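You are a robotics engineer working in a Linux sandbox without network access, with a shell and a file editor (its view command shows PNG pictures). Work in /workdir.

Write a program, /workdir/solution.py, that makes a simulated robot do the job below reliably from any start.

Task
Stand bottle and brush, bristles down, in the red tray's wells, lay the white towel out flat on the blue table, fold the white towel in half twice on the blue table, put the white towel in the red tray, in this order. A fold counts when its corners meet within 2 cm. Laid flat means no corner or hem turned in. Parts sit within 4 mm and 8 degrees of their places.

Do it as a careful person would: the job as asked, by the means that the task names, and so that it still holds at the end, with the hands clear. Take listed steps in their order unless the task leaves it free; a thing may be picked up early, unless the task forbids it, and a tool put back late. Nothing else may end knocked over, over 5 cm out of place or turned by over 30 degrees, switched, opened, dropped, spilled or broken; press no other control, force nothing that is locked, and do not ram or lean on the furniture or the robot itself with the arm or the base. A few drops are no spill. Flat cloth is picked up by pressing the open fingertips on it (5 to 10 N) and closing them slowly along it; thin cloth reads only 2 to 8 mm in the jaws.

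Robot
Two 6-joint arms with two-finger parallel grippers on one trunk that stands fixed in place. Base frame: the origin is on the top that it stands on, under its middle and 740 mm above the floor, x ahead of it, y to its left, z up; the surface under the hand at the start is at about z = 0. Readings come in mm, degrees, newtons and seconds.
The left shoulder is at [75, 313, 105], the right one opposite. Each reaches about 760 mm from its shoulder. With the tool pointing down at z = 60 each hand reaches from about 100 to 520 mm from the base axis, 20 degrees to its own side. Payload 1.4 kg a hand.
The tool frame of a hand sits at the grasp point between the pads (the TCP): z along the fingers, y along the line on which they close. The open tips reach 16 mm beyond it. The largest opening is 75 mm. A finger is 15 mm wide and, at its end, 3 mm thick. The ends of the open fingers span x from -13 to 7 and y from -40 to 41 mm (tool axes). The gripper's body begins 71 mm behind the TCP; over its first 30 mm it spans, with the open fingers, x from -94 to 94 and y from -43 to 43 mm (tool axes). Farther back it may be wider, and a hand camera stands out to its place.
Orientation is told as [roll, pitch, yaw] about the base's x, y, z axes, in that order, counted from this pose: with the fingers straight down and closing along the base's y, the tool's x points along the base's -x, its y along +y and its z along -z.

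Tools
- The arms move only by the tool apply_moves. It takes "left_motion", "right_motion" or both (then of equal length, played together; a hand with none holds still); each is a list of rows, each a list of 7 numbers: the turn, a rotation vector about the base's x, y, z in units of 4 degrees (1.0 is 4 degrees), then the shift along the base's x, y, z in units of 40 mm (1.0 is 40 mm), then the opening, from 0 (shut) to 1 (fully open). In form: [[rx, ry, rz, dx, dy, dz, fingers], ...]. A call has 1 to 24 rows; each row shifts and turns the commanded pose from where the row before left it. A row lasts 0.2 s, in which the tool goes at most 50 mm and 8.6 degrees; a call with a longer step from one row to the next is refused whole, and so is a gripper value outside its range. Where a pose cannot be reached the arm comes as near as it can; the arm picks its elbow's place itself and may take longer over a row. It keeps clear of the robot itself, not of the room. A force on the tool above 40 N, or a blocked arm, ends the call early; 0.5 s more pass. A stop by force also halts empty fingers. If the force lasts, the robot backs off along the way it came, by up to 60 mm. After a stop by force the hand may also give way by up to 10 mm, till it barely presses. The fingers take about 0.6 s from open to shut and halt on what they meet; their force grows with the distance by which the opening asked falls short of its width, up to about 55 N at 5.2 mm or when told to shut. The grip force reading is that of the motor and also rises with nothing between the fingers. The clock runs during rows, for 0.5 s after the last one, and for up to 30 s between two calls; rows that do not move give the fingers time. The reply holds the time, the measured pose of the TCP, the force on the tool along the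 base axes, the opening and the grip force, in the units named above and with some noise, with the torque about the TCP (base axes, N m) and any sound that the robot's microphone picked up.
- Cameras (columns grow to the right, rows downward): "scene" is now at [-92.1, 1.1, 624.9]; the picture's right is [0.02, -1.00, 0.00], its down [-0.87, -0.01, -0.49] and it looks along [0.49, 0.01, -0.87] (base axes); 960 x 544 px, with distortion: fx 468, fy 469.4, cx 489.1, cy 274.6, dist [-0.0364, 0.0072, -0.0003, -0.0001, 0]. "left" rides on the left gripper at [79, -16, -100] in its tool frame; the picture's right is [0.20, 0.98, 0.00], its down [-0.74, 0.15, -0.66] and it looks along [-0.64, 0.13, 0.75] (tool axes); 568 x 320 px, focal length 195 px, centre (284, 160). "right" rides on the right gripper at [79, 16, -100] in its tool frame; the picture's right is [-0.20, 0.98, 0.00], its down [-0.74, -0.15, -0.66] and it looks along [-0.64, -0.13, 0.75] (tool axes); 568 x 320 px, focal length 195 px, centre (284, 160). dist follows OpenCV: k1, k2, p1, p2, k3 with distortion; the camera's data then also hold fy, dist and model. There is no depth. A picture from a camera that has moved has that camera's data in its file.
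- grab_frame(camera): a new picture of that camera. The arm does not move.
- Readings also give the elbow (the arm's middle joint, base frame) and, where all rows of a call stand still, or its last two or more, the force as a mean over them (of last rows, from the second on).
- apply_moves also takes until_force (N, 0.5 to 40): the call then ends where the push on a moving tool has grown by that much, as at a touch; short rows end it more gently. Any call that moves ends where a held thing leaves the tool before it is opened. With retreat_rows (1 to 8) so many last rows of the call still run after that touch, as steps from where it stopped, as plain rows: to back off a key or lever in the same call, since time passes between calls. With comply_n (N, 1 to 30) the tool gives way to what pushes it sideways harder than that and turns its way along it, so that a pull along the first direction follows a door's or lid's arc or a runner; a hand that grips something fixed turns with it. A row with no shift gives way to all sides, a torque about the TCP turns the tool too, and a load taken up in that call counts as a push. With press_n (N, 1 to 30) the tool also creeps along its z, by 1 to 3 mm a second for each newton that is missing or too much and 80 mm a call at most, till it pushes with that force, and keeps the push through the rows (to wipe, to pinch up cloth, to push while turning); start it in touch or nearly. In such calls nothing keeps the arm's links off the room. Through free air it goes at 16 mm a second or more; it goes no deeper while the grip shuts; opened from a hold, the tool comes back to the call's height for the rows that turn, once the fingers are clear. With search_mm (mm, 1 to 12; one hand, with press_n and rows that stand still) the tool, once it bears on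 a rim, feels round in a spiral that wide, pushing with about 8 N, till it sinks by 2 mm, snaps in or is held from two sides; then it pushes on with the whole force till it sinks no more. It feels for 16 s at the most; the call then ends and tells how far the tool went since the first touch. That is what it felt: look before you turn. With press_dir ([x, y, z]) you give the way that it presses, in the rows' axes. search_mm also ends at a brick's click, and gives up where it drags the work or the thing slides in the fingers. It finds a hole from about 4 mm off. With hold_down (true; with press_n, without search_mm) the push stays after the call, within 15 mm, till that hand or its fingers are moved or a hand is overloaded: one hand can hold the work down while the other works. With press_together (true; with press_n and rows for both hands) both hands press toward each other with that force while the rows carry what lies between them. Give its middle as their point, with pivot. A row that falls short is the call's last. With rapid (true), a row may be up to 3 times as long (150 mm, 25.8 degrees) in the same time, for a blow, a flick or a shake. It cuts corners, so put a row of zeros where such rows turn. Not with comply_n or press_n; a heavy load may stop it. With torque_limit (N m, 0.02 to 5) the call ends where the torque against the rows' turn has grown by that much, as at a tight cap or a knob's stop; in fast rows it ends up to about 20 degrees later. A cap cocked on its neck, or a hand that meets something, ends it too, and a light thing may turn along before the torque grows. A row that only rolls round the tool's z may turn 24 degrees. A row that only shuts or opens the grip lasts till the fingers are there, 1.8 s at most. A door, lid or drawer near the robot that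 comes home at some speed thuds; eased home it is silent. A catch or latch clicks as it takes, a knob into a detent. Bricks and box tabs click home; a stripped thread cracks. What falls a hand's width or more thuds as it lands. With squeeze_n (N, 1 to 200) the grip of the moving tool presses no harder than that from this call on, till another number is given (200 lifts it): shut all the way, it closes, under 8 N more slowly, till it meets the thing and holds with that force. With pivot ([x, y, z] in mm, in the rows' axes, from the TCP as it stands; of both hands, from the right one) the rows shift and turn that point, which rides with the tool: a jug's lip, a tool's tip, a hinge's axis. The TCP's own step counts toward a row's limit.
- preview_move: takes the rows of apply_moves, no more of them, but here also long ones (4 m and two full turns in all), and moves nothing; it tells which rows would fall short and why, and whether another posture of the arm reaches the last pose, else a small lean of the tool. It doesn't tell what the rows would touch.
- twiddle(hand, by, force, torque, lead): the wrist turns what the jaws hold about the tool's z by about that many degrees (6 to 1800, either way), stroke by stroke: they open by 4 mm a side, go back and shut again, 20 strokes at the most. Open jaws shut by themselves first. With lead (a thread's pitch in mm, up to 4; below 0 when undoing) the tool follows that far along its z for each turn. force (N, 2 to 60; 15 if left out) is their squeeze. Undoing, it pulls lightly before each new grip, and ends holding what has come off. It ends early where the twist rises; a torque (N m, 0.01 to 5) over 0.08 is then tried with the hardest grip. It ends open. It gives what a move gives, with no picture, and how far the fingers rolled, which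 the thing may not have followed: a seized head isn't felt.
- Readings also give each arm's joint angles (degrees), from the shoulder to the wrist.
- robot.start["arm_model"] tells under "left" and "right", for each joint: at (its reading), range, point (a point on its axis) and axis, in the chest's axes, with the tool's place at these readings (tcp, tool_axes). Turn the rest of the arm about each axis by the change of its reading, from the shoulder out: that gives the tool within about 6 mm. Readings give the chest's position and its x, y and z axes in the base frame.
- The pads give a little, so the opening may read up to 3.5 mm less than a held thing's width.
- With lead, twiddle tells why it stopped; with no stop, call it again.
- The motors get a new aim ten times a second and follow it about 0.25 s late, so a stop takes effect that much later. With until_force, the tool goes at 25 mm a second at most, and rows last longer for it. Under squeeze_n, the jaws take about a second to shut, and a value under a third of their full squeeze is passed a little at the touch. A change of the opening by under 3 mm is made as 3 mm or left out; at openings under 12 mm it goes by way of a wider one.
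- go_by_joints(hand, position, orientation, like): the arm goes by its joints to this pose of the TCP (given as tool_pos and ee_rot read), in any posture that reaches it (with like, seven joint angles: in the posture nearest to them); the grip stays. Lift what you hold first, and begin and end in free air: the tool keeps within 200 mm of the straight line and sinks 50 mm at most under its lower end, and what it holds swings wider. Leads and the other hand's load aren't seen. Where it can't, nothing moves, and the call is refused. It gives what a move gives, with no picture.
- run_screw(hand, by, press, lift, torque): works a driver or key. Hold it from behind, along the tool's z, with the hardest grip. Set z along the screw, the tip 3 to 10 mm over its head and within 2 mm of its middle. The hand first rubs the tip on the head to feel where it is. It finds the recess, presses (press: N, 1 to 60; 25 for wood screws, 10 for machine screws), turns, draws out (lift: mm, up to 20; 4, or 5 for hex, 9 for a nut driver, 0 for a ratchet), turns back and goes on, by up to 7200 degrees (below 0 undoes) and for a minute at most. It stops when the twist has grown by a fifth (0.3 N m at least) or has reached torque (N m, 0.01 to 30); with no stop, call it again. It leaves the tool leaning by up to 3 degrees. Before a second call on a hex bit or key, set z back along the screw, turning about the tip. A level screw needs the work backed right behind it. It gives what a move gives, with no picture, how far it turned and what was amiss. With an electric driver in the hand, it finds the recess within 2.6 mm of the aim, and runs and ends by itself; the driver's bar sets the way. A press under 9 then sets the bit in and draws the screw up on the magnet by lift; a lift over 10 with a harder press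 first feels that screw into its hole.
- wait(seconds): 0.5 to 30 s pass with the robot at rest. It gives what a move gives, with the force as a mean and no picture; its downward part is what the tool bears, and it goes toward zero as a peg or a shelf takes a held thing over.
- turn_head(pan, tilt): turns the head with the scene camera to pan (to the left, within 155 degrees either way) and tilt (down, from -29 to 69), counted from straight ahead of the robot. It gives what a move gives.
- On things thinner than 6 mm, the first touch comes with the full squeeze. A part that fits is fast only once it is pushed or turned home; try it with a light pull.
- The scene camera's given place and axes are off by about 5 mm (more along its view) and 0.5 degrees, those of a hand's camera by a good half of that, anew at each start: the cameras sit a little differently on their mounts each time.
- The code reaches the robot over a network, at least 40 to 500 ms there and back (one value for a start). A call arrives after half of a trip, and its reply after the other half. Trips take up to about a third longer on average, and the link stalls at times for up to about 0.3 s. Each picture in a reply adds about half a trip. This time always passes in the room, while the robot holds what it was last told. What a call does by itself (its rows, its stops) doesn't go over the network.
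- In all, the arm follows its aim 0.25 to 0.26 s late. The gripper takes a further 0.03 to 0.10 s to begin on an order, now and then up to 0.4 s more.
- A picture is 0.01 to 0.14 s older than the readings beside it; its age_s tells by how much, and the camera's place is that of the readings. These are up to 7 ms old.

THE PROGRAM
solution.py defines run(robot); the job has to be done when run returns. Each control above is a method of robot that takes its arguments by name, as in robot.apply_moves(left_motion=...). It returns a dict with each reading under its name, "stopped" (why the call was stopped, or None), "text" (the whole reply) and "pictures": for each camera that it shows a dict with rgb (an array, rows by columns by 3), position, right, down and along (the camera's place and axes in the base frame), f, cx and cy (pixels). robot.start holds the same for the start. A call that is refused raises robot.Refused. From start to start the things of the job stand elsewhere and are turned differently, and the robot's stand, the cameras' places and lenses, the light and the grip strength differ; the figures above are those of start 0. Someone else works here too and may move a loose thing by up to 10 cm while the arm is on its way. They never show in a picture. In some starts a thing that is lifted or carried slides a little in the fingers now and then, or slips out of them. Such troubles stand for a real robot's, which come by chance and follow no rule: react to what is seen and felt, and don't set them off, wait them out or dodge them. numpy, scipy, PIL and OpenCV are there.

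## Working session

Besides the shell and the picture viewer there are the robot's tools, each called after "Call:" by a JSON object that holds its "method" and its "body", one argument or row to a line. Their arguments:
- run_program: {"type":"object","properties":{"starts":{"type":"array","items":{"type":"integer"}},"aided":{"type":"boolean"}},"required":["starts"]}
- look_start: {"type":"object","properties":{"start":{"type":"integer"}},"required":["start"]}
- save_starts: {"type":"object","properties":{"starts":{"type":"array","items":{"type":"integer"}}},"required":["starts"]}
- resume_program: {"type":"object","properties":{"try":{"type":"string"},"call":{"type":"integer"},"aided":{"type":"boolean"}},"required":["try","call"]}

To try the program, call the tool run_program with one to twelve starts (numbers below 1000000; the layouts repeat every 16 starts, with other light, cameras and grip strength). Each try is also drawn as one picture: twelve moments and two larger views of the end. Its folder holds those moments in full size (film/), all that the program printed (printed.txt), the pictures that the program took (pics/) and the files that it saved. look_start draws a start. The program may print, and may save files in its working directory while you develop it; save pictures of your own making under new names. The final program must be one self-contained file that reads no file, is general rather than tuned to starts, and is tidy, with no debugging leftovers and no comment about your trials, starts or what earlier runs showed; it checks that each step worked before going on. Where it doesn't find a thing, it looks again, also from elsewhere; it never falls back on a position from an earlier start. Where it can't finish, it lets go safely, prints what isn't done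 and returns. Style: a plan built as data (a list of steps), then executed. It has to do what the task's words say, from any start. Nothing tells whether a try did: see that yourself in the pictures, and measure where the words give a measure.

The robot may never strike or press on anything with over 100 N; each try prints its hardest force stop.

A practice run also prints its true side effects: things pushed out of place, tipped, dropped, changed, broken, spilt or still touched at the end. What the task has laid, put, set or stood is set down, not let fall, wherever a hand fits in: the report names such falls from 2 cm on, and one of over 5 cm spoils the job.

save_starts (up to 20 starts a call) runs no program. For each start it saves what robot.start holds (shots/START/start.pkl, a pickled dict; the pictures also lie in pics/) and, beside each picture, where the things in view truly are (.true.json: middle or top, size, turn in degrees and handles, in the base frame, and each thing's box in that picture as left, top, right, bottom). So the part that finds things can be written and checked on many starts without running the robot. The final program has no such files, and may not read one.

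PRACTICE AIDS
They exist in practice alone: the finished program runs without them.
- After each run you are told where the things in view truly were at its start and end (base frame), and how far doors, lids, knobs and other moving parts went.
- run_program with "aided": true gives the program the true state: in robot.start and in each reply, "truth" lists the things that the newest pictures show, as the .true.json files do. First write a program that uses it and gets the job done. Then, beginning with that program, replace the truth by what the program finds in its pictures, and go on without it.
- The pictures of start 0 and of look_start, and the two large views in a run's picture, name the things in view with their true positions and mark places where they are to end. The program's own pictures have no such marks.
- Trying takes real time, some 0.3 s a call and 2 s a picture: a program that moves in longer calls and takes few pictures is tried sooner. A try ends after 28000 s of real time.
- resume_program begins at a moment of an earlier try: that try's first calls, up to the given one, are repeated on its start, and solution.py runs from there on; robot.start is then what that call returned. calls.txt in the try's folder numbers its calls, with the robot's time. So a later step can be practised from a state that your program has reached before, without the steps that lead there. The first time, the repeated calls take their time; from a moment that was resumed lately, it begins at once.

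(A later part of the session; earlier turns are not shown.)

```bash
cd /workdir && cat src/a_geom.py src/b_rig.py src/f_cell.py; diff src_071/i_cloth.py src/i_cloth.py | tail -60
```

```text
from collections import namedtuple
from contextlib import suppress
from itertools import product

import cv2
import numpy as np
from scipy.optimize import least_squares
from scipy.spatial.transform import Rotation

# All lengths are in mm and all angles in degrees, in the robot's base frame.

HANDS = ("left", "right")
UP = np.array([0.0, 0.0, 1.0])
FINGERS_DOWN = np.diag([-1.0, 1.0, -1.0])
FULL_OPENING, EMPTY = 75.0, 0.35
BETWEEN_TIPS = np.array([-3.0, 0.0, 16.0])
ARM_FOOT = {"left": np.array([60.0, 300.0, 0.0]), "right": np.array([60.0, -300.0, 0.0])}


class Trouble(Exception):
    """A step did not go as it should."""


# ---------------------------------------------------------------- geometry

def at_height(p, z):
    return np.array([p[0], p[1], z], float)


def span(v):
    """Level length of a vector."""
    return float(np.hypot(v[0], v[1]))


def level(v):
    """Level unit vector along v."""
    return at_height(v, 0) / max(span(v), 1e-9)


def left_of(v):
    return np.array([-v[1], v[0], 0.0])


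def bearing(v):
    return float(np.degrees(np.arctan2(v[1], v[0])))


def heading(angle):
    return np.array([np.cos(np.radians(angle)), np.sin(np.radians(angle)), 0.0])


def wrapped(angle, period=360.0):
    return (angle + period / 2) % period - period / 2


def turn(vector):
    return Rotation.from_rotvec(vector, degrees=True).as_matrix()


def turn_between(start, end):
    return Rotation.from_matrix(end @ start.T).as_rotvec(degrees=True)


def facing(yaw):
    """Fingers straight down, the hand's camera looking along the bearing yaw."""
    return turn(UP * yaw) @ FINGERS_DOWN


def yaw_of(rotation):
    return bearing(rotation[:, 1]) - 90


def pointing(rotation, direction, angle):
    """The same tool, leaned so that its fingers point toward a level direction."""
    return turn(-left_of(level(direction)) * angle) @ rotation


def aligning(start, end):
    """The smallest rotation that takes one unit vector to another."""
    axis = np.cross(start, end)
    return turn(axis / max(np.linalg.norm(axis), 1e-9) * np.degrees(np.arccos(np.clip(start @ end, -1, 1))))


def joint_angles(hand, position, rotation):
    """The six joint angles for a tool pose, or None where the arm is too short."""
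    upper, fore = 264.0, 252.3
    tool_x, tool_z = rotation[:, 0], rotation[:, 2]
    knuckle = position - 44.7 * tool_x - 166.0 * tool_z - ARM_FOOT[hand]
    out = level(knuckle)
    pitch = np.arctan2(tool_z @ out, tool_z[2]) % (2 * np.pi)
    wrist = span(knuckle) - 20.0 - 74.1 * np.sin(pitch), knuckle[2] - 105.0 - 74.1 * np.cos(pitch)
    stretch = np.hypot(*wrist)
    if not 60.0 < stretch < 498.0:
        return None
    shoulder = np.arctan2(*wrist) - np.arccos((stretch**2 + upper**2 - fore**2) / (2 * stretch * upper))
    elbow = np.arccos((stretch**2 - upper**2 - fore**2) / (2 * upper * fore)) + np.radians(13.77)
    hinge = np.sin(pitch) * UP - np.cos(pitch) * out
    roll = np.arctan2(np.cross(hinge, tool_x) @ tool_z, -hinge @ tool_x)
    swing = np.arccos(np.clip(-tool_z @ left_of(out), -1, 1))
    return np.degrees([-np.arctan2(out[1], out[0]), shoulder, elbow, pitch - shoulder - elbow, swing, roll])


def reaches(hand, position, rotation):
    angles = joint_angles(hand, position, rotation)
    return angles is not None and bool(np.all(angles > [-140, -80, 5, -82, 10, -114])
                                       and np.all(angles < [165, 110, 168, 82, 170, 114]))


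def leaned(hand, position, rotation, direction=None):
    """The rotation with the least lean (away from the arm's foot, unless told) that reaches, or None."""
    direction = position - ARM_FOOT[hand] if direction is None else direction
    options = (pointing(rotation, direction, angle) for angle in range(80))
    return next((option for option in options if reaches(hand, position, option)), None)


def sag(rotation):
    """How much lower than it reads a hand hangs that has to lean this far to reach out."""
    return 0.44 * np.degrees(np.arccos(np.clip(-rotation[2, 2], -1, 1)))


def within_reach(hand, position, rotation):
    """A rotation near the wanted one with which the hand gets to a position."""
    outward = position - ARM_FOOT[hand]
    easing = turn_between(rotation, pointing(facing(bearing(outward)), outward, 25))
    for share in np.linspace(0, 1, 11):
        found = leaned(hand, position, turn(share * easing) @ rotation)
        if found is not None:
            return found
    raise Trouble(f"the {hand} hand cannot reach {np.round(position)}")



# ---------------------------------------------------------------- the robot

class Rig:
    """The robot, moved from where its readings say that it is."""

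    def __init__(self, robot):
        self.robot = robot
        self.now = robot.start
        self.gap = {hand: self.opening(hand) if self.opening(hand) > 12 else 0.0 for hand in HANDS}

    def position(self, hand):
        return np.array(self.now[hand + "_tool_pos"], float)

    def rotation(self, hand):
        return Rotation.from_euler("xyz", self.now[hand + "_ee_rot"], degrees=True).as_matrix() @ FINGERS_DOWN

    def opening(self, hand):
        return float(self.now[hand + "_opening"])

    def cut_short(self):
        return bool(self.now["stopped"]) or any("out of reach" in key for key in self.now)

    def play(self, steps, **options):
        """Run rows given per hand as (turn, shift, opening); False if they ended early."""
        rows = {hand + "_motion": [[*map(float, np.r_[np.divide(spin, 4), np.divide(shift, 40)]),
                                    float(np.clip(gap / FULL_OPENING, 0, 1))] for spin, shift, gap in own]
                for hand, own in steps.items()}
        for hand, own in steps.items():
            self.gap[hand] = own[-1][2]
        for first in range(0, len(next(iter(rows.values()))), 24):
            self.now = self.robot.apply_moves(**{key: own[first:first + 24] for key, own in rows.items()}, **options)
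            if self.cut_short():
                return False
        return True

    def move(self, paths, pace=35.0, gap=None, **options):
        """Take one or both hands through lists of (position, rotation), leaning where the reach needs it."""
        last = {hand: (self.position(hand), self.rotation(hand)) for hand in paths}
        sent = dict(last)
        steps = {hand: [] for hand in paths}
        for goals in zip(*paths.values()):
            legs = {hand: (np.asarray(p, float) - last[hand][0], turn_between(last[hand][1], r))
                    for hand, (p, r) in zip(paths, goals)}
            count = max(int(np.ceil(max(np.linalg.norm(shift) / pace, np.linalg.norm(spin) / 7.0, 1e-6)))
                        for shift, spin in legs.values())
            for _ in range(count):
                rows = {}
                for hand, (shift, spin) in legs.items():
                    p, r = last[hand] = last[hand][0] + shift / count, turn(spin / count) @ last[hand][1]
                    r = within_reach(hand, p, r)
                    rows[hand] = turn_between(sent[hand][1], r), p - sent[hand][0]
                    sent[hand] = p, r
                parts = max(int(np.linalg.norm(spin) / 8.2) + 1 for spin, _ in rows.values())
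                for hand, (spin, shift) in rows.items():
                    steps[hand] += [(spin / parts, shift / parts, self.gap[hand] if gap is None else gap)] * parts
        return self.play(steps, **options)

    def go(self, hand, position, rotation=None, **options):
        return self.move({hand: [(position, self.rotation(hand) if rotation is None else rotation)]}, **options)

    def shift(self, hands, *steps, **options):
        """Take the hands through the same steps one after the other."""
        return self.move({hand: [(self.position(hand) + way, self.rotation(hand)) for way in np.cumsum(steps, 0)]
                          for hand in hands}, **options)

    def travel(self, goals, height=185.0, gap=None):
        """Rise, swing round the arms' feet clear of all that stands, and come down at (position, rotation)."""
        paths = {}
        for hand, (position, rotation) in goals.items():
            ends = [(self.position(hand), self.rotation(hand)), (np.asarray(position, float), rotation)]
            polar = np.array([[span(p - ARM_FOOT[hand]), bearing(p - ARM_FOOT[hand]),
                               wrapped(yaw_of(r) - bearing(p - ARM_FOOT[hand])), max(p[2], height)] for p, r in ends])
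            paths[hand] = [(at_height(ends[0][0], polar[0, 3]), ends[0][1])]
            for share in np.arange(1, 6) / 5:
                radius, angle, roll, z = polar[0] + share * (polar[1] - polar[0])
                tilt = sum(weight * turn_between(facing(yaw_of(r)), r) @ facing(yaw_of(r))
                           for weight, (_, r) in zip((1 - share, share), ends))
                point = ARM_FOOT[hand] + radius * heading(angle) + z * UP
                paths[hand].append((point, facing(angle + roll) @ turn(tilt)))
            paths[hand].append(ends[1])
        arrived = self.move(paths, pace=45, gap=gap)
        short = max(np.linalg.norm(goal[0] - self.position(hand)) for hand, goal in goals.items())
        if not arrived and (self.now["stopped"] or short > 25):
            raise Trouble("an arm was stopped on its way")

    def nudge(self, shifts, pace=20.0, **options):
        """Shift the hands' commands as they are, without turning the tools."""
        count = int(max(np.linalg.norm(shift) for shift in shifts.values()) / pace) + 1
        return self.play({hand: [(0 * UP, np.divide(shift, count), self.gap[hand])] * count
                          for hand, shift in shifts.items()}, **options)

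    def settle(self, goals, within=1.5):
        """Take up what the soft joints trail behind their goals."""
        for _ in range(4):
            misses = {hand: goal - self.position(hand) for hand, goal in goals.items()}
            misses = {hand: miss for hand, miss in misses.items() if np.linalg.norm(miss) > within}
            if not misses:
                break
            self.nudge(misses)

    def fingertips(self, hand):
        return self.position(hand) + self.rotation(hand) @ BETWEEN_TIPS

    def fingers(self, hands, gap, rows=1, **options):
        return self.play({hand: [(0 * UP, 0 * UP, self.gap[hand] + (gap - self.gap[hand]) * (row + 1) / rows)
                                 for row in range(rows)] for hand in hands}, **options)

    def press(self, hands, force, rows=7, **options):
        self.play({hand: [(0 * UP, 0 * UP, self.gap[hand])] * rows for hand in hands},
                  press_n=force, press_dir=[0, 0, -1], **options)

    def bear_down(self, hand, force, floor=0.0, rows=8):
        """Press until the tool sinks no more, or has come down to a height."""
        for _ in range(8):
            height = self.position(hand)[2]
            self.press([hand], force, rows)
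            if self.position(hand)[2] > height - 2 or self.position(hand)[2] < floor:
                break

    def lift_off(self, hands, rise=6.0):
        """Rise out of a press until the tools really move."""
        goals = {hand: self.position(hand)[2] + rise for hand in hands}
        for _ in range(6):
            low = {hand: UP * (goal - self.position(hand)[2] + 6) for hand, goal in goals.items()
                   if self.position(hand)[2] < goal - 1}
            if not low:
                break
            self.nudge(low)

    def withdraw(self, hands):
        """Open the fingers where they are and rise; an arm that is at a joint's end rises by its joints."""
        for hand in hands:
            if self.gap[hand] and self.position(hand)[2] > 170:
                continue
            self.fingers([hand], 50, rows=2, squeeze_n=200)
            goal = self.position(hand) + 70 * UP
            if not self.go(hand, goal, pace=20) and self.position(hand)[2] < goal[2] - 35:
                rotation = within_reach(hand, goal + 50 * UP, facing(bearing(goal - ARM_FOOT[hand]))) @ FINGERS_DOWN
                with suppress(self.robot.Refused):
                    self.now = self.robot.go_by_joints(
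                        hand=hand, position=(goal + 50 * UP).tolist(),
                        orientation=Rotation.from_matrix(rotation).as_euler("xyz", degrees=True).tolist())


def still_holding(rig, hands, thing="towel"):
    if any(rig.opening(hand) < EMPTY for hand in hands):
        raise Trouble(f"the {thing} is not in the fingers")
# ---------------------------------------------------------------- the workplace

class Cell:
    """The robot with its cameras, and what it has last seen of the table and the tray."""

    def __init__(self, robot):
        self.robot, self.rig = robot, Rig(robot)
        self.camera_offsets = {hand: camera_offset(View(robot.start["pictures"][hand]), self.rig.position(hand),
                                                   self.rig.rotation(hand), self.rig.opening(hand)) for hand in HANDS}
        self.table = self.tray = None
        self.head = None
        self.towel_was = None
        self.tray_shift = np.zeros(3)

    def look(self, camera):
        picture = self.robot.grab_frame(camera=camera)["pictures"][camera]
        return View(picture, self.rig.rotation(camera) @ self.camera_offsets[camera] if camera in HANDS else 0.0)

    def park(self, hands=HANDS):
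        """Swing the arms out to the sides, where they hide nothing."""
        goals = {hand: (ARM_FOOT[hand] + radius * heading(angle) + 190 * UP, facing(angle))
                 for hand, radius, angle in (("left", 350, 92), ("right", 460, -94)) if hand in hands}
        goals = {hand: goal for hand, goal in goals.items() if span(goal[0] - self.rig.position(hand)) > 30}
        if goals:
            self.rig.travel(goals)

    def survey(self, finder, name, park=True):
        """What finder makes of the scene camera's picture; the head turns elsewhere while it finds nothing."""
        if park:
            self.park()
        for head in ((0, 55), (25, 45), (-25, 45), (0, 66)):
            if head != self.head:
                self.robot.turn_head(pan=head[0], tilt=head[1])
                self.head = head
            view = self.look("scene")
            if self.table is None:
                self.table = find_table(view)
            self.tray = find_tray(view) or self.tray
            found = finder(view) if self.table is not None and self.tray else None
            if found is not None:
                return found
        raise Trouble(f"the {name} is not to be seen")

    def in_tray(self, point):
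        return self.tray[0] + self.tray[1] @ point

    def from_tray(self, points):
        return (points - self.tray[0]) @ self.tray[1]


325c342
<     target, last_twist = middles["right"] + end_error - 2 * ahead - 9 * across + 26 * UP, last_twist - 7
---
>     target, last_twist = middles["right"] + end_error - ahead - 9 * across + 26 * UP, last_twist - 7
327c344
<     beyond = end_beyond_fingers(cell, across)
---
>     beyond = cloth_beyond(cell.look("right"), at_height(rig.fingertips("right"), 8) - 8.5 * ahead, across)
334c351
<     target = target + ahead * (0.6 * lean + 0.4 * (source - middles["left"] - end_error) @ ahead)
---
>     target = target + 0.6 * lean * (ahead + across) + 0.4 * ahead * ((source - middles["left"] - end_error) @ ahead)
338,339c355,356
<         return {"right": [pose(at_height(start + share * (target - start), z), twist + share * (last_twist - twist), tilt, lean)
<                           for share, z, tilt in stations]}
---
>         return {"right": [pose(at_height(start + share * (target - start), z), twist + share * (last_twist - twist),
>                                tilt, lean) for share, z, tilt in stations]}
345d361
<     with suppress(Trouble): NOTE('beyond', end_beyond_fingers(cell, across))  #D
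355c371
<     hover = crease - 25 * inward + 25 * UP - rotation @ (BETWEEN_TIPS + [0, gap / 2, 0])
---
>     hover = crease - 42 * inward + 25 * UP - rotation @ (BETWEEN_TIPS + [0, gap / 2, 0])
362,363c378,382
<     rig.nudge({"left": 22 * inward}, pace=7.5)
<     rig.bear_down("left", 2, floor + 2.5, rows=4)
---
>     for way in (17, 22):
>         rig.nudge({"left": way * inward}, pace=7.5)
>         rig.bear_down("left", 2, floor + 2.5, rows=4)
>     if rig.position("left")[2] > floor + 4.5:
>         raise Trouble("the finger has not come down beside the crease")
366c385,386
<     rig.play({"left": [(0 * UP, -1.2 * UP * (20 < opening < 46), opening) for opening in (*range(gap - 4, 20, -4), 14, 7, 0, 0)]})
---
>     openings = *range(gap - 4, 20, -4), 14, 7, 0, 0
>     rig.play({"left": [(0 * UP, -1.2 * UP * (20 < opening < 46), opening) for opening in openings]})
398c418
<     carry(rig, {"left": [lifted] + poses((-250, 85, 35), (-180, 125, 30), (-80, 135, 30))}, 14)
---
>     carry(rig, {"left": [lifted] + poses((-250, 85, 35), (-180, 125, 25), (-80, 135, 10))}, 14)
400,401c420,421
<     carry(rig, {"left": poses((-20, 108, 30), (20, 75, 15), (42, 46, 0))}, 14)
<     more = 0.0
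---
>     carry(rig, {"left": poses((-45, 134, 3), (-20, 130, 0), (8, 88, 0), (30, 46, 0))}, 14)
>     end = 30.0
403,405c423,425
<         more = np.clip(more - 136 - packet_end(cell), more, 40)
<         NOTE('more', more)  #D
<         carry(rig, {"left": poses((42 + more, 46, -0.6 * more))}, 10)
---
>         end = np.clip(end - 136 - packet_end(cell), end, 82)
>         NOTE('more', end - 30)  #D
>         carry(rig, {"left": poses((end, 46, -0.6 * max(end - 42, 0)))}, 10)
408c428
<     rig.shift(["left"], [0, -10 - more, 90], pace=15)
---
>     rig.shift(["left"], [0, min(32 - end, -10), 90], pace=15)
```

```bash
cd /workdir && cat dev/scoop.py dev/f1tr.py dev/f1slip.py dev/mkv.sh dev/mk2.sh dev/final.sh dev/dbg2.py; ls dev; ls runs | tail -50
```

```text
import sys,re,glob,ast,numpy as np
for run in sys.argv[1:]:
  for d in sorted(glob.glob(f'/workdir/runs/{run}_start*'),key=lambda d:int(d.split('start')[1])):
    try: notes=open(d+'/notes.txt').read().split('\n'); tr=open(d+'/trace.txt').read().split('\n')
    except FileNotFoundError: continue
    t0=[float(l.split()[0]) for l in notes if 'STEP stow' in l] or [0]
    R=[]
    for l in tr:
        m=re.search(r'(\[\[.*\]\]) top (\S+)',l)
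        if not m or float(l.split()[0])<t0[0] or ' L ' not in l: continue
        R.append((np.array(ast.literal_eval(m.group(1)),float),np.array(ast.literal_eval(re.search(r'L (\[[^]]*\])',l).group(1))),float(re.search(r' o(\S+)',l).group(1)),l))
    k=[i for i,r in enumerate(R) if r[2]<20]; f=[i for i,r in enumerate(R) if 'press_n' in r[3]]
    if not k or not f: continue
    k=k[0]; f=f[0]; c0=R[0][0]; o=[1,0,3,2] if c0[1,2]<c0[0,2] else [0,1,2,3]
    e=R[min(len(R)-1,[i for i,r in enumerate(R) if i>k and r[2]>20][0])][0][o] if any(r[2]>20 for r in R[k:]) else R[-1][0][o]
    dd=(e-e[0]-(c0[o]-c0[o[0]]))[1:,:2].astype(int).tolist()
    print(run,d.split('start')[1].rjust(3),'floor',R[f][1][2],'dz',' '.join(f"{r[1][2]-R[f][1][2]:.0f}" for r in R[k-4:k+1]),'push',f"{(R[k-1][0]-c0)[:,1].mean():.0f} {(R[k][0]-c0)[:,1].mean():.0f}",'depth',f"{R[k][1][1]-R[k][0][:,1].mean():.0f}",'o',R[k][2],dd)
import sys,re,glob,ast,numpy as np
np.set_printoptions(suppress=True,precision=0,linewidth=220)
def vecs(l): return [np.array(v.split(),float) for v in re.findall(r'\[([-\d. ]+)\]',l)]
def cases(runs):
 for run in runs:
  for d in sorted(glob.glob(f'/workdir/runs/{run}_start*'),key=lambda d:int(d.split('start')[1])):
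    try: notes=open(d+'/notes.txt').read().split('\n'); tr=open(d+'/trace.txt').read().split('\n')
    except FileNotFoundError: continue
    k=[i for i,l in enumerate(notes) if ' over L' in l]
    if not k: continue
    k=k[0]; t=float(notes[k].split()[0]); s=max(i for i in range(k) if 'STEP' in notes[i]); ls=notes[s:k+2]
    T=[(float(l.split()[0]),np.array(ast.literal_eval(re.search(r'(\[\[.*\]\])',l).group(1)),float),l) for l in tr if '[[' in l]
    j=max(i for i,x in enumerate(T) if x[0]<=t+.05); ov=T[j][1]; op=T[j+1][1]; fin=T[j+2][1]
    for n,h in enumerate(('left','right')):
        a,b=(3,2) if h=='left' else (0,1)
        if ov[a][2]<ov[b][2]: a,b=b,a
        cl=[vecs(l) for l in ls if f' corner {h}' in l]
        if not cl: continue
        seen=cl[-1][0]+cl[-1][1]; tips=vecs(ls[-1])[n]
        m=re.search(h[0].upper()+r' (\[[^]]*\]) (\[[^]]*\]) F\S+ \S+ \S+ o(\S+)',notes[k])
        held=[vecs(l)[0] for l in ls if f' held {h}' in l][-1]
        yield dict(run=run,s=d.split('start')[1],d=d,h=h,e=(fin[a]-fin[b])[:2],o=ov[a]-ov[b],p=op[a]-op[b],dd=tips-seen,true=tips-ov[b],rot=np.array(ast.literal_eval(m.group(2))),op=float(m.group(3)),held=held,bot=(fin[b]-ov[b])[:2],pos=ov[b],tag=[l.split()[2] for l in ls if ' look ' in l and l.split()[3]==h][-1],n=sum(' pinched '+h[0].upper() in l for l in ls))
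if __name__=='__main__':
  C=list(cases(sys.argv[1:]))
  for h in ('left','right'):
    for c in sorted([c for c in C if c['h']==h],key=lambda c:c['e'][0]):
        print(c['run'],c['s'],h[0],'e',c['e'],'over',c['o'],'open',c['p'],'tips-seen',c['dd'],'tips-true',c['true'][:2],'rot',c['rot'][:2],'o',c['op'],'held',c['held'][:2],'bot',c['bot'],'at',c['pos'][:2],c['n'])
import sys,re,glob,ast,numpy as np
for d in sorted(glob.glob('/workdir/runs/0[4-9]*_start*')):
    try: N=open(d+'/notes.txt').read().split('\n')
    except: continue
    idx=[i for i,l in enumerate(N) if 'STEP' in l]+[len(N)]
    for a,b in zip(idx,idx[1:]):
        if 'fold_away' not in N[a]: continue
        ls=N[a:b]; o=lambda l:re.findall(r' o(\S+) g(\S+)',l)
        h=[l for l in ls if 'held left' in l]
        if not h: continue
        pin=[l for l in ls if 'pinched L' in l][-1]; pr=[l for l in ls if 'pressed L' in l][-1]; pul=[l for l in ls if ' pulled' in l]; ov=[l for l in ls if ' over L' in l]; cut=[l for l in ls if 'CUT' in l and float(l.split()[0])>float(h[0].split()[0])]
        size=[l for l in ls if ' size' in l]
        print(d[-12:],'SLIP' if cut else '    ',h[0].split('left')[1],'gap',o(pr)[0][0],'pin',o(pin)[0][0],'pull',o(pul[0])[0][0] if pul else '-','over',o(ov[0])[0][0] if ov else '-',size[0].split('size')[1] if size else '', cut[0][11:32] if cut else '')
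cd /workdir; bash dev/mk2.sh $1 >/dev/null; echo "NAME='$2'" >> solution.py; date
#!/bin/bash
# debug build without extra pictures
cd /workdir; cat src/[a-z]_*.py | sed -E "/#D\$/{s/; cell\.look\('[a-z]+'\)//g; /^ *cell\.look\('[a-z]+'\)  #D/d; /with suppress\(Trouble\): NOTE/d}" > solution.py; cat dev/dbg2.py dev/$1.py >> solution.py; python3 -c "import ast;ast.parse(open('solution.py').read())"; grep -n "look('" solution.py; date
#!/bin/bash
cd /workdir; python3 - <<'P'
import glob,re
s='\n\n\n'.join(open(f).read().strip('\n') for f in sorted(glob.glob('src/[a-z]_*.py')))
s='\n'.join(l for l in s.split('\n') if not l.endswith('#D')).rstrip('\n')+'\n'
s=re.sub(r'\n{4,}','\n\n\n',s)
open('solution.py','w').write(s)
P
python3 -m pyflakes solution.py; python3 -c "import ast;ast.parse(open('solution.py').read())"; grep -n "NOTE\|SHOW\|_WATCH\|VAR\b\|look('" solution.py; wc solution.py; awk 'length>125' solution.py; date

# ---- development hooks
import pickle as _pk, builtins as _bi
np.set_printoptions(suppress=True, precision=1, linewidth=200)
_LOG=[]; _F=[None]; _RIG=[None]
def NOTE(*a):
    if _F[0] is None: _F[0]=open('notes.txt','w')
    _bi.print(f"{_RIG[0].now['clock']:6.1f}",*a,file=_F[0],flush=True)
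def SHOW(tag,hs=HANDS):
    n=_RIG[0].now
    NOTE(tag,*[f"{h[0].upper()} {n[h+'_tool_pos']} {n[h+'_ee_rot']} F{n[h+'_contact_force']} o{n[h+'_opening']} g{n[h+'_finger_force']}" for h in hs],(n['stopped'] or '')[:60],*[v for k,v in n.items() if 'reach' in k])
def _look(self,camera):
    r=self.robot.grab_frame(camera=camera); p=r['pictures'][camera]
    t=r.get('truth'); t=t if isinstance(t,list) or t is None else t['things']
    tag=f'{len(_LOG):03d}'
    cv2.imwrite(f'{tag}_{camera}.png',p['rgb'][:,:,::-1])
    q={k:v for k,v in p.items() if k!='rgb'}
    if camera in HANDS: q['position']=np.array(q['position'])+self.rig.rotation(camera) @ self.camera_offsets[camera]
    _LOG.append((tag,camera,q,{k:v for k,v in self.rig.now.items() if k not in('pictures','text')},t))
    _pk.dump(_LOG,open('log.pkl','wb'))
    self.truth=t; o=''
    for x in t or []:
        if 'towel' in x['name'] and _WATCH[0]=='towel': o+=f" {np.array(x['own_corners']).astype(int).tolist()} top {x['top_z']} open {x['lies_open']}"
        elif _WATCH[0] in x['name']: o+=f" {x['centre']} yaw {x.get('yaw')} tilt {x.get('tilt')}"
    NOTE('look',tag,camera,o)
    return View(dict(q,rgb=p['rgb']))
_WATCH=['bottle']
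Cell.look=_look
_init=Rig.__init__
VAR=[0]
def _init2(self,robot): _init(self,robot); _RIG[0]=self; VAR[0]=int(np.asarray(robot.start['pictures']['scene']['rgb'],np.int64).sum()%997 if 'scene' in robot.start.get('pictures',{}) else 0)
Rig.__init__=_init2
_play=Rig.play
def _play2(self,steps,**k):
    ok=_play(self,steps,**k)
    if not ok: SHOW('CUT',list(steps))
    return ok
Rig.play=_play2
def _truth_line(r):
    t=r.get('truth'); t=t if isinstance(t,list) or t is None else t['things']; o=''
    for x in t or []:
        if 'towel' in x['name'] and _WATCH[0]=='towel': o+=f" {np.array(x['own_corners']).astype(int).tolist()} top {x['top_z']}"
        elif _WATCH[0] in x['name']: o+=f" {x['centre']} yaw {x.get('yaw')} tilt {x.get('tilt')}"
        if x['name']=='red tray' and 'centre' in x: o+=f" tray {x['centre'][:2]}"
    return o
_T=[None]
def _play3(self,steps,**k):
    ok=_play2(self,steps,**k); n=self.now
    if _T[0] is None: _T[0]=open('trace.txt','w')
    _bi.print(f"{n['clock']:6.1f}",*[f"{h[0].upper()} {n[h+'_tool_pos']} {n[h+'_ee_rot']} o{n[h+'_opening']}" for h in steps],'rows',len(next(iter(steps.values()))),k or '',_truth_line(n),file=_T[0],flush=True)
    return ok
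Rig.play=_play3
callat.py
chk.py
dbg.py
dbg2.py
e1.py
e10.py
e11.py
e12.py
e13.py
e14.py
e15.py
e2.py
e3.py
e4.py
e5.py
e6.py
e7.py
e8.py
e9.py
f1.py
f1hand.py
f1hem.py
f1hem2.py
f1lp.py
f1reg.py
f1reg2.py
f1slip.py
f1slip2.py
f1tr.py
f2.py
f2data.py
f2hand.py
f2mid.py
f2opt.py
f2pic.py
f2r.sh
f2reg.py
fallen.py
fallen2.py
fallen3.py
final.sh
flatev.py
fv.py
fvpic.py
grips.py
heldpic.py
kin.py
lastscenes.py
lay.py
laypic.py
lib0.py
low.py
low2.py
low3.py
lying.py
mc.py
mk.sh
mk2.sh
mkv.sh
off.py
ov1.py
ov2.py
ovhand.py
ovpic.py
ovreg.py
ovreg2.py
ovtip.py
p1.py
p10.py
p11.py
p12.py
p13.py
p14.py
p15.py
p2.py
p3.py
p4.py
p5.py
p6.py
p7.py
p8.py
p9.py
pose6.py
pose6r.py
pr.py
pr2.py
pr3.py
pr4.py
pres.py
pv.py
pv2.py
rep.sh
sag.py
scoop.py
seq.py
sheet.py
st.py
stow.py
sttrace.py
sum.py
tray.py
trayfit.py
traymv.py
x.py
zoom.py
071_start143
071_start144
071_start145
071_start146
071_start147
071_start148
071_start149
071_start150
071_start151
072_start212
072_start213
072_start214
072_start215
072_start216
072_start217
072_start218
072_start219
072_start220
072_start221
072_start222
072_start223
073_start152
073_start153
073_start154
073_start155
073_start156
073_start157
073_start158
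073_start159
073_start160
073_start161
073_start162
073_start163
074_start145
075_start145
076_start145
077_start145
078_start145
079_start164
079_start165
079_start166
079_start167
079_start168
079_start169
079_start170
079_start171
079_start172
079_start173
079_start174
079_start175
```

```bash
cd /workdir && python3 dev/scoop.py 070 071 073 074 075 076 077 078 079; cat dev/p15.py; cat dev/p4.py; python3 dev/f2data.py 073 079
```

```text
071 140 floor 46.7 dz 1 1 1 2 -10 push 0 4 depth 194 o 7.3 [[-1, -1], [2, 3], [11, 10]]
071 141 floor 42.6 dz 1 1 2 2 -9 push 0 3 depth 190 o 8.6 [[-1, -5], [5, 3], [6, -1]]
071 142 floor 51.3 dz 1 1 1 2 -10 push 0 0 depth 197 o 8.1 [[0, -3], [0, 2], [2, -1]]
071 143 floor 36.0 dz 3 12 1 2 -4 push -0 0 depth 182 o 8.0 [[-1, 1], [0, 6], [6, 4]]
071 144 floor 40.6 dz 1 2 1 2 -10 push 0 0 depth 195 o 7.7 [[-1, -3], [3, 4], [4, 0]]
071 145 floor 46.3 dz 14 8 6 7 -5 push -4 -10 depth 186 o 9.2 [[1, 14], [0, 26], [9, 29]]
071 146 floor 32.3 dz 1 12 1 2 -6 push 0 0 depth 200 o 8.2 [[-6, -4], [-4, -2], [-1, -1]]
071 147 floor 54.6 dz 1 1 2 2 1 push 0 4 depth 202 o 6.5 [[1, -3], [10, 6], [11, 5]]
071 148 floor 45.7 dz 1 1 1 2 -10 push -0 0 depth 194 o 9.1 [[1, 0], [1, 6], [8, 7]]
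071 149 floor 44.8 dz 1 1 1 1 -10 push 0 0 depth 201 o 7.7 [[-2, 0], [3, 3], [7, 4]]
071 150 floor 38.8 dz 1 1 1 2 -11 push 0 1 depth 191 o 9.0 [[-3, -2], [-2, 1], [1, -3]]
071 151 floor 43.8 dz 1 1 1 1 -10 push 0 2 depth 187 o 8.4 [[1, -1], [5, 4], [3, 0]]
073 152 floor 30.6 dz 25 25 5 0 -5 push -0 -5 depth 143 o 4.5 [[179, 12], [552, 213], [311, 437]]
073 153 floor 24.0 dz 1 13 1 2 -2 push 0 0 depth 194 o 8.6 [[-34, -81], [-38, -70], [33, -43]]
073 154 floor 35.3 dz 1 1 1 1 -10 push 0 2 depth 188 o 7.8 [[-117, -79], [-85, -71], [-5, 11]]
073 155 floor 46.4 dz 1 2 2 2 -12 push 0 0 depth 203 o 7.6 [[-163, -80], [-148, -86], [57, -30]]
073 156 floor 45.7 dz 1 2 1 2 -10 push 0 0 depth 187 o 8.5 [[28, -40], [9, -47], [28, -109]]
073 157 floor 43.4 dz 1 2 1 2 -8 push 0 1 depth 188 o 8.4 [[-123, -79], [-147, -38], [34, 18]]
073 158 floor 51.4 dz 2 1 1 2 -9 push 0 0 depth 190 o 8.4 [[-24, -31], [-34, -17], [5, 7]]
073 159 floor 35.4 dz 1 11 2 1 -4 push 0 0 depth 189 o 8.4 [[-111, -67], [-165, -56], [66, 27]]
073 160 floor 41.6 dz 1 6 1 1 -8 push 0 1 depth 192 o 8.1 [[-112, -86], [-126, -59], [4, 5]]
073 161 floor 44.8 dz 1 1 1 1 -10 push -0 -1 depth 190 o 8.6 [[1, -4], [-2, -4], [3, -56]]
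073 162 floor 31.6 dz 1 3 1 1 -9 push 0 0 depth 195 o 8.6 [[-46, -30], [-44, -21], [-4, -6]]
073 163 floor 55.2 dz 1 1 1 2 -11 push 0 0 depth 197 o 8.2 [[-50, -36], [-33, -23], [34, 22]]
074 145 floor 46.2 dz 8 6 5 5 -8 push -19 -22 depth 200 o 7.3 [[-1, 3], [1, 20], [11, 22]]
075 145 floor 44.9 dz 1 1 1 1 -12 push -7 -8 depth 185 o 9.0 [[1, 4], [1, 10], [9, 8]]
076 145 floor 45.0 dz 1 1 1 1 -12 push -7 -9 depth 186 o 9.0 [[1, 2], [2, 9], [10, 7]]
077 145 floor 45.0 dz 1 1 1 1 -12 push -8 -8 depth 184 o 8.9 [[1, -1], [4, 3], [12, -1]]
078 145 floor 45.1 dz 1 1 1 1 -12 push -7 -9 depth 185 o 8.8 [[1, 5], [1, 10], [10, 10]]
079 164 floor 22.6 dz 24 28 7 0 2 push 0 4 depth 162 o 7.4 [[112, 18], [462, 162], [283, 347]]
079 165 floor 44.8 dz 1 1 1 2 -12 push 0 0 depth 199 o 8.9 [[-3, -5], [2, -1], [3, -7]]
079 166 floor 38.0 dz 1 1 1 2 -12 push 0 0 depth 203 o 7.2 [[-2, -5], [1, -3], [4, -8]]
079 167 floor 42.8 dz 1 2 2 2 -10 push 0 1 depth 190 o 8.2 [[-2, 1], [3, 8], [6, 6]]
079 168 floor 41.9 dz 1 2 1 1 -11 push -0 0 depth 182 o 8.4 [[-5, -8], [1, 5], [5, 5]]
079 169 floor 24.4 dz 1 2 1 1 -10 push -4 -5 depth 193 o 8.4 [[-4, 2], [-1, 9], [1, 6]]
079 170 floor 34.6 dz 1 1 1 2 -9 push 0 0 depth 209 o 5.6 [[-4, -3], [1, -4], [4, 8]]
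079 171 floor 46.4 dz 1 2 2 2 -10 push 0 3 depth 200 o 6.6 [[-4, -7], [0, -4], [5, -2]]
079 172 floor 45.4 dz 1 2 2 2 -9 push 0 0 depth 192 o 8.8 [[-3, -7], [-3, 0], [0, -6]]
079 173 floor 41.5 dz 1 2 2 3 -9 push 0 3 depth 187 o 8.4 [[1, -9], [1, -1], [9, -5]]
079 174 floor 51.3 dz 1 1 2 2 -10 push -0 -1 depth 187 o 8.5 [[-3, -6], [9, 7], [12, 2]]
079 175 floor 34.8 dz 1 1 1 2 -10 push 0 1 depth 197 o 7.5 [[-2, -11], [-5, -9], [0, -12]]

def _corners(rig):
    t=rig.now.get('truth'); t=t if isinstance(t,list) else t['things']
    t=[x for x in t if 'towel' in x['name']][0]
    return np.array(t['own_corners'],float),t['top_z']
_VARS={
 'A': [(-80,135,30),(-60,126,30),(-40,117,30),(-20,108,30),(-7,97,25),(7,86,20),(20,75,15),(31,60,8),(42,46,0)],
 'B': [(-80,135,30),(-55,134,30),(-25,132,30),(-7,129,28),(12,125,25),(22,105,18),(32,85,12),(37,65,6),(42,46,0)],
 'C': [(-80,135,10),(-55,134,5),(-25,132,0),(-7,129,0),(12,125,0),(22,105,0),(32,85,0),(37,65,0),(42,46,0)],
 'D': [(-250,70,55),(-170,72,52),(-120,72,50),(-80,72,48),(-50,72,40),(-20,72,30),(10,70,20),(35,66,10),(58,60,0),(50,46,0)],
 'E': [(-250,85,35),(-180,120,15),(-130,135,5),(-90,150,0),(-60,150,0),(-35,140,0),(-10,110,0),(8,75,0),(18,46,0)],
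}
def run(robot):
    pics=robot.start.setdefault('pictures',{})
    for h in HANDS:
        if h not in pics: pics[h]=robot.grab_frame(camera=h)['pictures'][h]
    cell=Cell(robot); _WATCH[0]='towel'
    rig, towel = cell.rig, survey_towel(cell)
    c=np.array([x for x in cell.truth if 'towel' in x['name']][0]['own_corners'],float); o=[1,0,3,2] if c[1,2]<c[0,2] else [0,1,2,3]
    first=c[o]-c[o[0]]; print('first',first[1:,:2].astype(int).tolist())
    def rec(tag):
        c,top=_corners(rig); c=c[o]; d=c-c[0]-first
        print(tag,np.round(d[1:,:2]).astype(int).tolist(),'tail',np.round(cell.from_tray(c[0])[:2]).astype(int).tolist(),'z',np.round(c[:,2]).astype(int).tolist(),'o',rig.opening('left'))
    crease = towel.edge((sum(towel.near.values()) + sum(towel.far.values())) / 4, towel.left)
    scoop_crease(cell, towel, crease)
    rig.lift_off(["left"]); rec('grip')
    def poses(*stations):
        return [(cell.in_tray([0, y, z]) + cell.tray_shift, pointing(facing(0), heading(-90), tilt)) for y, z, tilt in stations]
    lifted = rig.position("left") + [0, 25, 28], pointing(rig.rotation("left"), heading(90), 13)
    carry(rig, {"left": [lifted] + (poses((-250, 85, 35), (-180, 125, 30)) if NAME in 'ABC' else [])}, 14); rec('pre')
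    for st in _VARS[NAME]:
        carry(rig, {"left": poses(st)}, 14); rec(str(st))
    rig.fingers(["left"], 36)
    rig.shift(["left"], [0, -10, 90], pace=15); rec('end'); cell.look('scene'); cell.look('right')
073 153 before R [ 0. -4.] L [ -1. -11.] after R [ 2. -5.] L [ 1. -8.] gain -19.0 z [ 3.  8. 14. 21.] S 11 own 8
073 154 before R [-2. -1.] L [ 0. -9.] after R [ 0. -3.] L [-11. -11.] gain -20.0 z [ 3.  8.  6. 17.] S 20 own 16
073 155 before R [ 3. -5.] L [  4. -10.] after R [ 5. -5.] L [  9. -19.] gain -29.0 z [ 3.  9.  7. 22.] S 22 own 21
073 156 before R [3. 2.] L [  2. -13.] after R [3. 1.] L [ 3. -7.] gain -20.0 z [ 3.  8. 12. 24.] S 8 own 8
073 157 before R [ 0. -7.] L [  7. -11.] after R [ 2. -7.] L [11. -9.] gain -20.0 z [ 3. 10. 13. 21.] S 19 own 14
073 158 before R [-5. -1.] L [-10.  -7.] after R [-4. -2.] L [-14. -19.] gain -26.0 z [ 3.  9. 10. 19.] S 26 own 24
073 159 before R [-2. -6.] L [ 2. -8.] after R [-1. -7.] L [ 6. -5.] gain -13.0 z [ 3.  9. 15. 22.] S 19 own 8
073 160 before R [-2. -5.] L [ 3. -9.] after R [-2. -4.] L [ 5. -8.] gain -17.0 z [ 3.  8. 14. 22.] S 10 own 9
073 161 before R [-9. -6.] L [ -8. -10.] after R [-8. -6.] L [-9. -7.] gain -17.0 z [ 3.  9. 13. 22.] S 21 own 11
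073 162 before R [0. 1.] L [-7. -7.] after R [2. 0.] L [-5. -7.] gain -14.0 z [ 3. 15. 14. 20.] S 14 own 9
073 163 before R [-2. -3.] L [ -9. -10.] after R [-1. -4.] L [-12.  -7.] gain -17.0 z [ 3.  9. 12. 19.] S 16 own 14
079 164 before R [-74.   1.] L [-79.  -7.] after R [-73.   0.] L [-25. -31.] gain -38.0 z [ 3. 10. 13.  8.] S 78 own 40
079 165 before R [ 5. -2.] L [ 5. -6.] after R [ 6. -3.] L [  7. -12.] gain -18.0 z [ 3.  8. 14. 23.] S 14 own 14
079 166 before R [ -8. -10.] L [  5. -17.] after R [ -5. -11.] L [ 9. -4.] gain -21.0 z [ 3.  8. 14. 22.] S 13 own 10
079 167 before R [ 5. -4.] L [ 3. -6.] after R [ 7. -4.] L [  3. -11.] gain -17.0 z [ 3.  8. 14. 22.] S 11 own 11
079 168 before R [-9. -3.] L [ 5. -5.] after R [-9. -4.] L [ 4. -4.] gain -9.0 z [ 3.  8. 11. 22.] S 15 own 6
079 169 before R [ 5. -1.] L [ 0. -4.] after R [ 7. -1.] L [  0. -14.] gain -18.0 z [ 3.  9. 13. 20.] S 14 own 14
079 170 before R [3. 0.] L [  1. -10.] after R [ 4. -1.] L [ -5. -11.] gain -21.0 z [ 3.  8. 10. 20.] S 18 own 12
079 171 before R [ 1. -8.] L [10. -9.] after R [ 1. -8.] L [10. -9.] gain -18.0 z [ 3.  8. 13. 22.] S 16 own 13
079 172 before R [-1. -4.] L [  3. -14.] after R [-2. -4.] L [ 9. -5.] gain -19.0 z [ 3.  8. 13. 24.] S 10 own 10
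079 173 before R [ -2. -11.] L [ 11. -17.] after R [  0. -11.] L [13. -5.] gain -22.0 z [ 4.  9. 14. 24.] S 14 own 14
079 174 before R [ -2. -10.] L [  4. -12.] after R [ 0. -9.] L [ 5. -7.] gain -19.0 z [ 3.  7. 12. 21.] S 12 own 9
079 175 before R [-2. -7.] L [  6. -16.] after R [ 1. -7.] L [7. 1.] gain -15.0 z [ 3. 10. 14. 22.] S 14 own 7
0 (np.float64(0.311), [0.13, 0.275], -2, -2)
2 (np.float64(0.309), [0.131, 0.288], -2, -4)
3 (np.float64(0.322), [0.139, 0.29], -3, -4)
4 (np.float64(0.362), [0.149, 0.331], -3, -2)
5 (np.float64(0.393), [0.179, 0.355], -3, -2)
```

```bash
cd /workdir && python3 dev/f1slip.py | tail -90
```

```text
/043_start73       [ 17.9 -12.2  16.1] gap 31.5 pin 2.5 pull 2.3 over 2.3  [421.7 426.8] [141.9 148.3] 
/043_start75       [ 16.8 -14.3  17.6] gap 32.3 pin 2.7 pull 2.3 over 2.3  [424.9 413. ] [144.8 149.8] 
/043_start76       [ 19.2 -13.6  17.9] gap 31.6 pin 2.5 pull 2.5 over 2.2  [428.  422.4] [144.4 146.1] 
/043_start78       [ 17.2 -15.1  12.4] gap 31.6 pin 2.2 pull 2.2 over 2.2  [427. 423.] [144.8 148.8] 
/043_start79       [ 17.9 -10.7  16.2] gap 32.0 pin 2.3 pull 2.3 over 2.3  [426.4 429.2] [144.9 148.4] 
/044_start80       [ 18.  -14.   21.2] gap 31.9 pin 2.5 pull 2.5 over 2.5  [417.2 414.8] [152.4 147.1] 
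/044_start81       [ 16.  -15.1   8.6] gap 33.8 pin 2.5 pull 2.5 over 2.8  [423.1 428.7] [142.7 146.9] 
/044_start82       [ 17.4 -15.8  14.3] gap 32.4 pin 2.4 pull 2.4 over 2.4  [427.7 418.2] [150.9 146. ] 
/044_start84       [ 15.4 -12.3  11.6] gap 31.6 pin 2.7 pull 2.3 over 2.3  [427.1 432. ] [133. 146.] 
/044_start85       [ 14.7 -15.8  12.4] gap 31.8 pin 2.4 pull 2.4 over 2.4  [422.3 406.4] [152.2 150.9] 
/044_start87       [ 15.3 -15.5  19.6] gap 31.9 pin 2.4 pull 2.4 over 2.4  [425.8 421.3] [146.1 144.9] 
/044_start88       [ 13.8 -15.7  17.5] gap 32.3 pin 1.7 pull 1.6 over 1.4  [426.  432.8] [136.9 145.9] 
/044_start90       [ 17.5 -13.8  18.6] gap 31.9 pin 2.3 pull 2.3 over 2.3  [419.7 408. ] [150.  146.3] 
/044_start91       [ 15.5 -16.8  16.2] gap 32.2 pin 2.5 pull 2.5 over 2.5  [426.  416.5] [149.4 152.1] 
/044_start94 SLIP  [ 16.6 -13.7   8.1] gap 31.8 pin 2.0 pull - over -  [414.1 415.8] [296.8 291.8] L [192.7, 12.3, 35.4]
/044_start95       [15.3 -8.4 14.7] gap 31.9 pin 2.1 pull 2.0 over 2.0  [424.1 430.7] [133.3 149.2] 
047_start101       [ 17.1 -13.9  12.2] gap 34.0 pin 2.2 pull 2.2 over 1.9  [425.4 426.1] [140.5 149.3] 
047_start103       [ 12.3 -17.1  20.3] gap 31.8 pin 2.3 pull 2.3 over 2.2  [425.8 414.5] [154.4 147.3] 
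047_start104       [ 14.4 -15.9  18.3] gap 31.8 pin 1.3 pull 1.3 over 1.3  [435.3 435.7] [147.5 149.7] 
047_start106       [ 19.9 -14.9  16.6] gap 31.7 pin 2.6 pull 2.4 over 2.2  [425.6 429.3] [145.6 147.9] 
047_start107       [ 19.7 -14.2  17.5] gap 32.2 pin 2.5 pull 2.5 over 2.5  [426.9 414.2] [146.3 144.8] 
047_start109       [ 16.1 -16.5  18.4] gap 32.2 pin 2.2 pull 2.2 over 2.2  [417. 407.] [149.  147.1] 
047_start110       [ 14.7 -16.7  10.1] gap 33.8 pin 2.3 pull 2.3 over 2.3  [412.2 409.5] [143.1 140.8] 
047_start120       [ 15.6 -14.4  15.9] gap 31.7 pin 2.2 pull 2.2 over 2.2  [428.8 415.9] [151.7 147.3] 
047_start127       [ 18.2 -13.3  14.3] gap 32.0 pin 2.5 pull 2.2 over 2.2  [425.3 435.5] [143.5 152.8] 
/047_start96       [ 14.5 -15.8  18. ] gap 31.5 pin 2.3 pull 2.3 over 2.3  [428.3 423.8] [153.2 149.1] 
/047_start99       [ 15.6 -13.   11.5] gap 31.8 pin 2.4 pull 2.2 over 2.2  [430.3 434.7] [142.5 149.2] 
048_start111       [18.1 -7.2 19.2] gap 32.5 pin 2.5 pull 2.5 over 2.5  [417.9 421.4] [136.6 148.8] 
048_start112       [ 16.7 -16.   14.7] gap 31.8 pin 2.4 pull 2.4 over 2.4  [426.3 421.4] [151. 148.] 
048_start114       [ 18.7 -14.4  14.2] gap 32.5 pin 2.4 pull 2.4 over 2.1  [427.8 420.3] [152.6 147.1] 
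048_start115       [ 14.7 -14.3  13. ] gap 32.1 pin 2.4 pull 2.4 over 2.4  [430.  431.5] [145.9 144.4] 
048_start116       [ 17.5 -14.7  11.8] gap 31.5 pin 2.4 pull 2.4 over 2.4  [432.6 432.9] [146.6 148.3] 
048_start117       [ 15.3 -12.4  14.7] gap 31.5 pin 2.3 pull 2.2 over 2.2  [424.1 414.6] [156.4 147.6] 
048_start118       [ 19.6 -17.5  15.7] gap 32.2 pin 2.2 pull 2.2 over 2.2  [428.1 423.9] [146.  146.3] 
048_start119       [ 15.  -13.2  22.2] gap 31.5 pin 2.3 pull 2.3 over 2.3  [417.2 422.5] [136.8 139.3] 
048_start123       [ 13.3 -15.7  19.1] gap 31.7 pin 2.5 pull 2.3 over 2.3  [424.9 408.7] [147.1 139.8] 
049_start113       [ 14.8 -12.1   7.6] gap 33.9 pin 2.4 pull 2.4 over 2.4  [433.  436.1] [144.5 144. ] 
049_start118       [ 19.4 -13.9  15.5] gap 31.4 pin 2.2 pull 2.2 over 2.2  [429.6 415.5] [147.1 145.2] 
049_start121       [ 21.7 -16.2  15.3] gap 32.4 pin 2.3 pull 2.3 over 2.3  [417.8 422.2] [144.  145.7] 
049_start123       [ 14.8 -16.1  22.1] gap 31.5 pin 2.5 pull 2.5 over 2.5  [422.2 414.8] [150.6 143.9] 
049_start126 SLIP  [ 17.  -15.7   4.6] gap 32.5 pin 2.3 pull - over -  [415.7 417.4] [294.6 293.9] L [206.9, 16.1, 24.8]
049_start126       [ 18.1 -15.    9.3] gap 31.9 pin 2.3 pull 2.3 over 2.3  [424.6 429.1] [139.  146.2] 
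/049_start34       [ 17.1 -13.4  12.8] gap 31.9 pin 2.6 pull 2.4 over 2.2  [427.6 427.5] [142.8 144.1] 
/049_start55       [ 15.2 -16.2  15.1] gap 33.9 pin 2.6 pull 2.6 over 2.4  [423.1 410.7] [145.9 143.4] 
/049_start57       [ 17.  -11.7  18.1] gap 32.2 pin 2.3 pull 2.3 over 2.3  [425.1 419.5] [149.6 146. ] 
/049_start63       [ 19.9 -14.7  19.3] gap 31.9 pin 2.5 pull 2.5 over 2.5  [419.5 416.5] [145.2 145.5] 
/049_start82       [ 19.8 -14.1  13.4] gap 31.6 pin 2.4 pull 2.4 over 2.4  [426.9 424. ] [143.2 147. ] 
/049_start86       [ 16.6 -14.5  18.4] gap 31.7 pin 2.6 pull 2.6 over 2.6  [422.3 413.8] [149.9 145.2] 
/049_start96       [ 14.1 -17.2  18.1] gap 32.3 pin 2.3 pull 2.3 over 2.3  [428.3 424.6] [149.5 149.8] 
051_start201       [ 16.4 -13.   14.5] gap 31.5 pin 2.8 pull 2.8 over 2.8  [429.7 424.7] [153.1 147.3] 
051_start202       [ 21.3 -17.2  14. ] gap 32.6 pin 2.2 pull 2.2 over 2.2  [426.7 421.3] [150.1 148.2] 
051_start203       [ 15.6 -17.1  18.2] gap 31.9 pin 2.3 pull 2.3 over 2.3  [422.1 417.2] [140.4 151.3] 
051_start207       [ 19.5 -14.3  17.9] gap 32.0 pin 2.3 pull 2.3 over 2.3  [429.  423.9] [152.1 148.3] 
071_start140       [ 18.5 -13.4  15.9] gap 31.8 pin 2.4 pull 2.4 over 2.4  [422.4 432.3] [141.5 149.4] 
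071_start141       [ 17.1 -14.7  19.1] gap 32.3 pin 2.3 pull 2.3 over 2.3  [421.6 411.7] [146.  148.7] 
071_start142       [ 15.8 -13.9  12.4] gap 33.9 pin 2.6 pull 2.6 over 2.6  [422.6 416.3] [149.3 140.6] 
071_start143       [ 18.4 -11.6  18.2] gap 31.8 pin 2.4 pull 2.4 over 2.4  [416.1 421.9] [141.3 147. ] 
071_start144       [ 13.7 -12.9  18.2] gap 32.4 pin 2.3 pull 2.2 over 2.2  [423.2 431.1] [135.  149.5] 
071_start145       [ 14.6 -11.    6. ] gap 33.9 pin 1.9 pull 1.8 over 1.8  [429.7 427.6] [145.2 154.1] 
071_start146 SLIP  [ 16.5 -10.8  13.2] gap 32.4 pin 2.3 pull - over -  [414.4 412. ] [295.7 294.6] L [173.1, -22.0, 34.2
071_start146       [ 16.7 -13.9  13.7] gap 32.0 pin 2.3 pull 2.3 over 2.3  [422.6 428.5] [140.8 146.6] 
071_start147       [ 17.1 -11.7  14. ] gap 31.7 pin 2.4 pull 2.2 over 2.2  [420.6 425.8] [140.8 146.5] 
071_start148       [ 16.3 -15.1  12.9] gap 33.9 pin 2.4 pull 2.4 over 2.4  [425.2 428.5] [144.6 147.9] 
071_start149       [ 16.2 -10.7  13. ] gap 31.4 pin 2.6 pull 2.4 over 2.2  [425.9 425.1] [138.  143.4] 
071_start150       [ 18.5 -11.6  15.9] gap 32.5 pin 2.2 pull 2.2 over 2.2  [424.1 434. ] [139.2 145.8] 
071_start151       [ 14.2 -16.6  19.7] gap 31.6 pin 2.5 pull 2.5 over 2.5  [429.1 412.2] [153.9 139.1] 
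073_start153       [ 16.2 -10.1  14.8] gap 31.5 pin 2.5 pull 2.3 over 2.3  [432.2 432.2] [145.1 149.9] 
073_start154       [ 16.5 -13.7  18. ] gap 31.8 pin 2.2 pull 2.2 over 2.2  [430.5 435.3] [145.6 149.3] 
073_start155       [ 16.3 -15.4  16.4] gap 32.3 pin 2.3 pull 2.3 over 2.3  [420.6 414.1] [147.9 141.9] 
073_start156       [ 15.5 -14.   19. ] gap 31.6 pin 2.6 pull 2.6 over 2.5  [429.1 425.9] [136.3 147.5] 
073_start157       [ 15.4 -15.3  18.3] gap 31.5 pin 2.3 pull 2.3 over 2.3  [423.6 421. ] [146.1 146.1] 
073_start158 SLIP  [ 17.3 -15.1   8.3] gap 31.6 pin 2.4 pull 2.0 over -  [421. 426.] [140.4 147.2] L [462.1, 8.9, 34.7] 
073_start159       [ 18.9 -14.9  18.8] gap 32.7 pin 2.3 pull 2.3 over 2.3  [424.8 422.8] [152.3 146.4] 
073_start160       [ 18.  -14.1  19.4] gap 31.6 pin 2.2 pull 2.2 over 2.2  [415.5 410.1] [150.6 143.2] 
073_start161       [ 16.8 -14.1   6.5] gap 32.4 pin 2.3 pull 2.0 over 2.0  [417.9 426.8] [139.9 145.5] 
073_start162       [ 16.  -12.4  12.5] gap 32.2 pin 2.6 pull 2.3 over 2.3  [419.  418.4] [142.  144.5] 
073_start163       [ 15.4 -11.7  12.2] gap 32.2 pin 2.0 pull 2.0 over 2.0  [429.9 431.5] [144.6 145.5] 
079_start164 SLIP  [ 16.4 -14.9   9.9] gap 31.8 pin 2.2 pull 2.0 over -  [418.6 415. ] [173.9 169.6] L [369.0, -39.6, 99.1
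079_start165       [ 16.  -18.3  11.7] gap 31.7 pin 2.3 pull 2.3 over 2.3  [425.7 419.7] [150.4 148. ] 
079_start166       [ 16.1 -12.   18.9] gap 31.4 pin 2.6 pull 2.4 over 2.4  [412.8 429.9] [126.5 144.2] 
079_start167       [ 18.1 -13.9  19.2] gap 32.6 pin 2.4 pull 2.4 over 2.0  [424.5 420. ] [148.2 145.2] 
079_start168       [ 15.7 -15.9  20.1] gap 32.3 pin 2.4 pull 2.4 over 2.2  [421.5 413.4] [146.2 142.9] 
079_start169       [ 17.6 -15.3  17. ] gap 31.9 pin 2.4 pull 2.4 over 2.2  [431.8 425.7] [152.6 146. ] 
079_start170       [ 16.5 -17.3  18.2] gap 31.8 pin 2.2 pull 2.2 over 2.2  [420.  410.6] [149.1 140. ] 
079_start171       [ 14.4 -14.9  20.6] gap 31.9 pin 2.2 pull 2.2 over 2.2  [422.9 416.6] [149.2 143.1] 
079_start172       [ 16.9 -13.2  17.5] gap 31.5 pin 2.4 pull 2.4 over 2.4  [422.2 408.5] [148.3 139.8] 
079_start173       [ 15.6 -16.9  18.8] gap 31.6 pin 2.4 pull 2.4 over 2.4  [428.2 423.7] [151.4 149.1] 
079_start174       [ 19.6 -10.9  11.5] gap 32.2 pin 2.2 pull 2.2 over 2.2  [426.6 416.2] [148.8 147.2] 
079_start175 SLIP  [16.7 -9.3 14.1] gap 32.3 pin 2.7 pull - over -  [414.3 423.5] [296.4 301.7] L [209.1, 67.5, 36.4]
079_start175       [ 20.  -16.1  12.3] gap 32.0 pin 2.4 pull 2.4 over 2.4  [427.8 436.9] [132.4 148.3] 
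```

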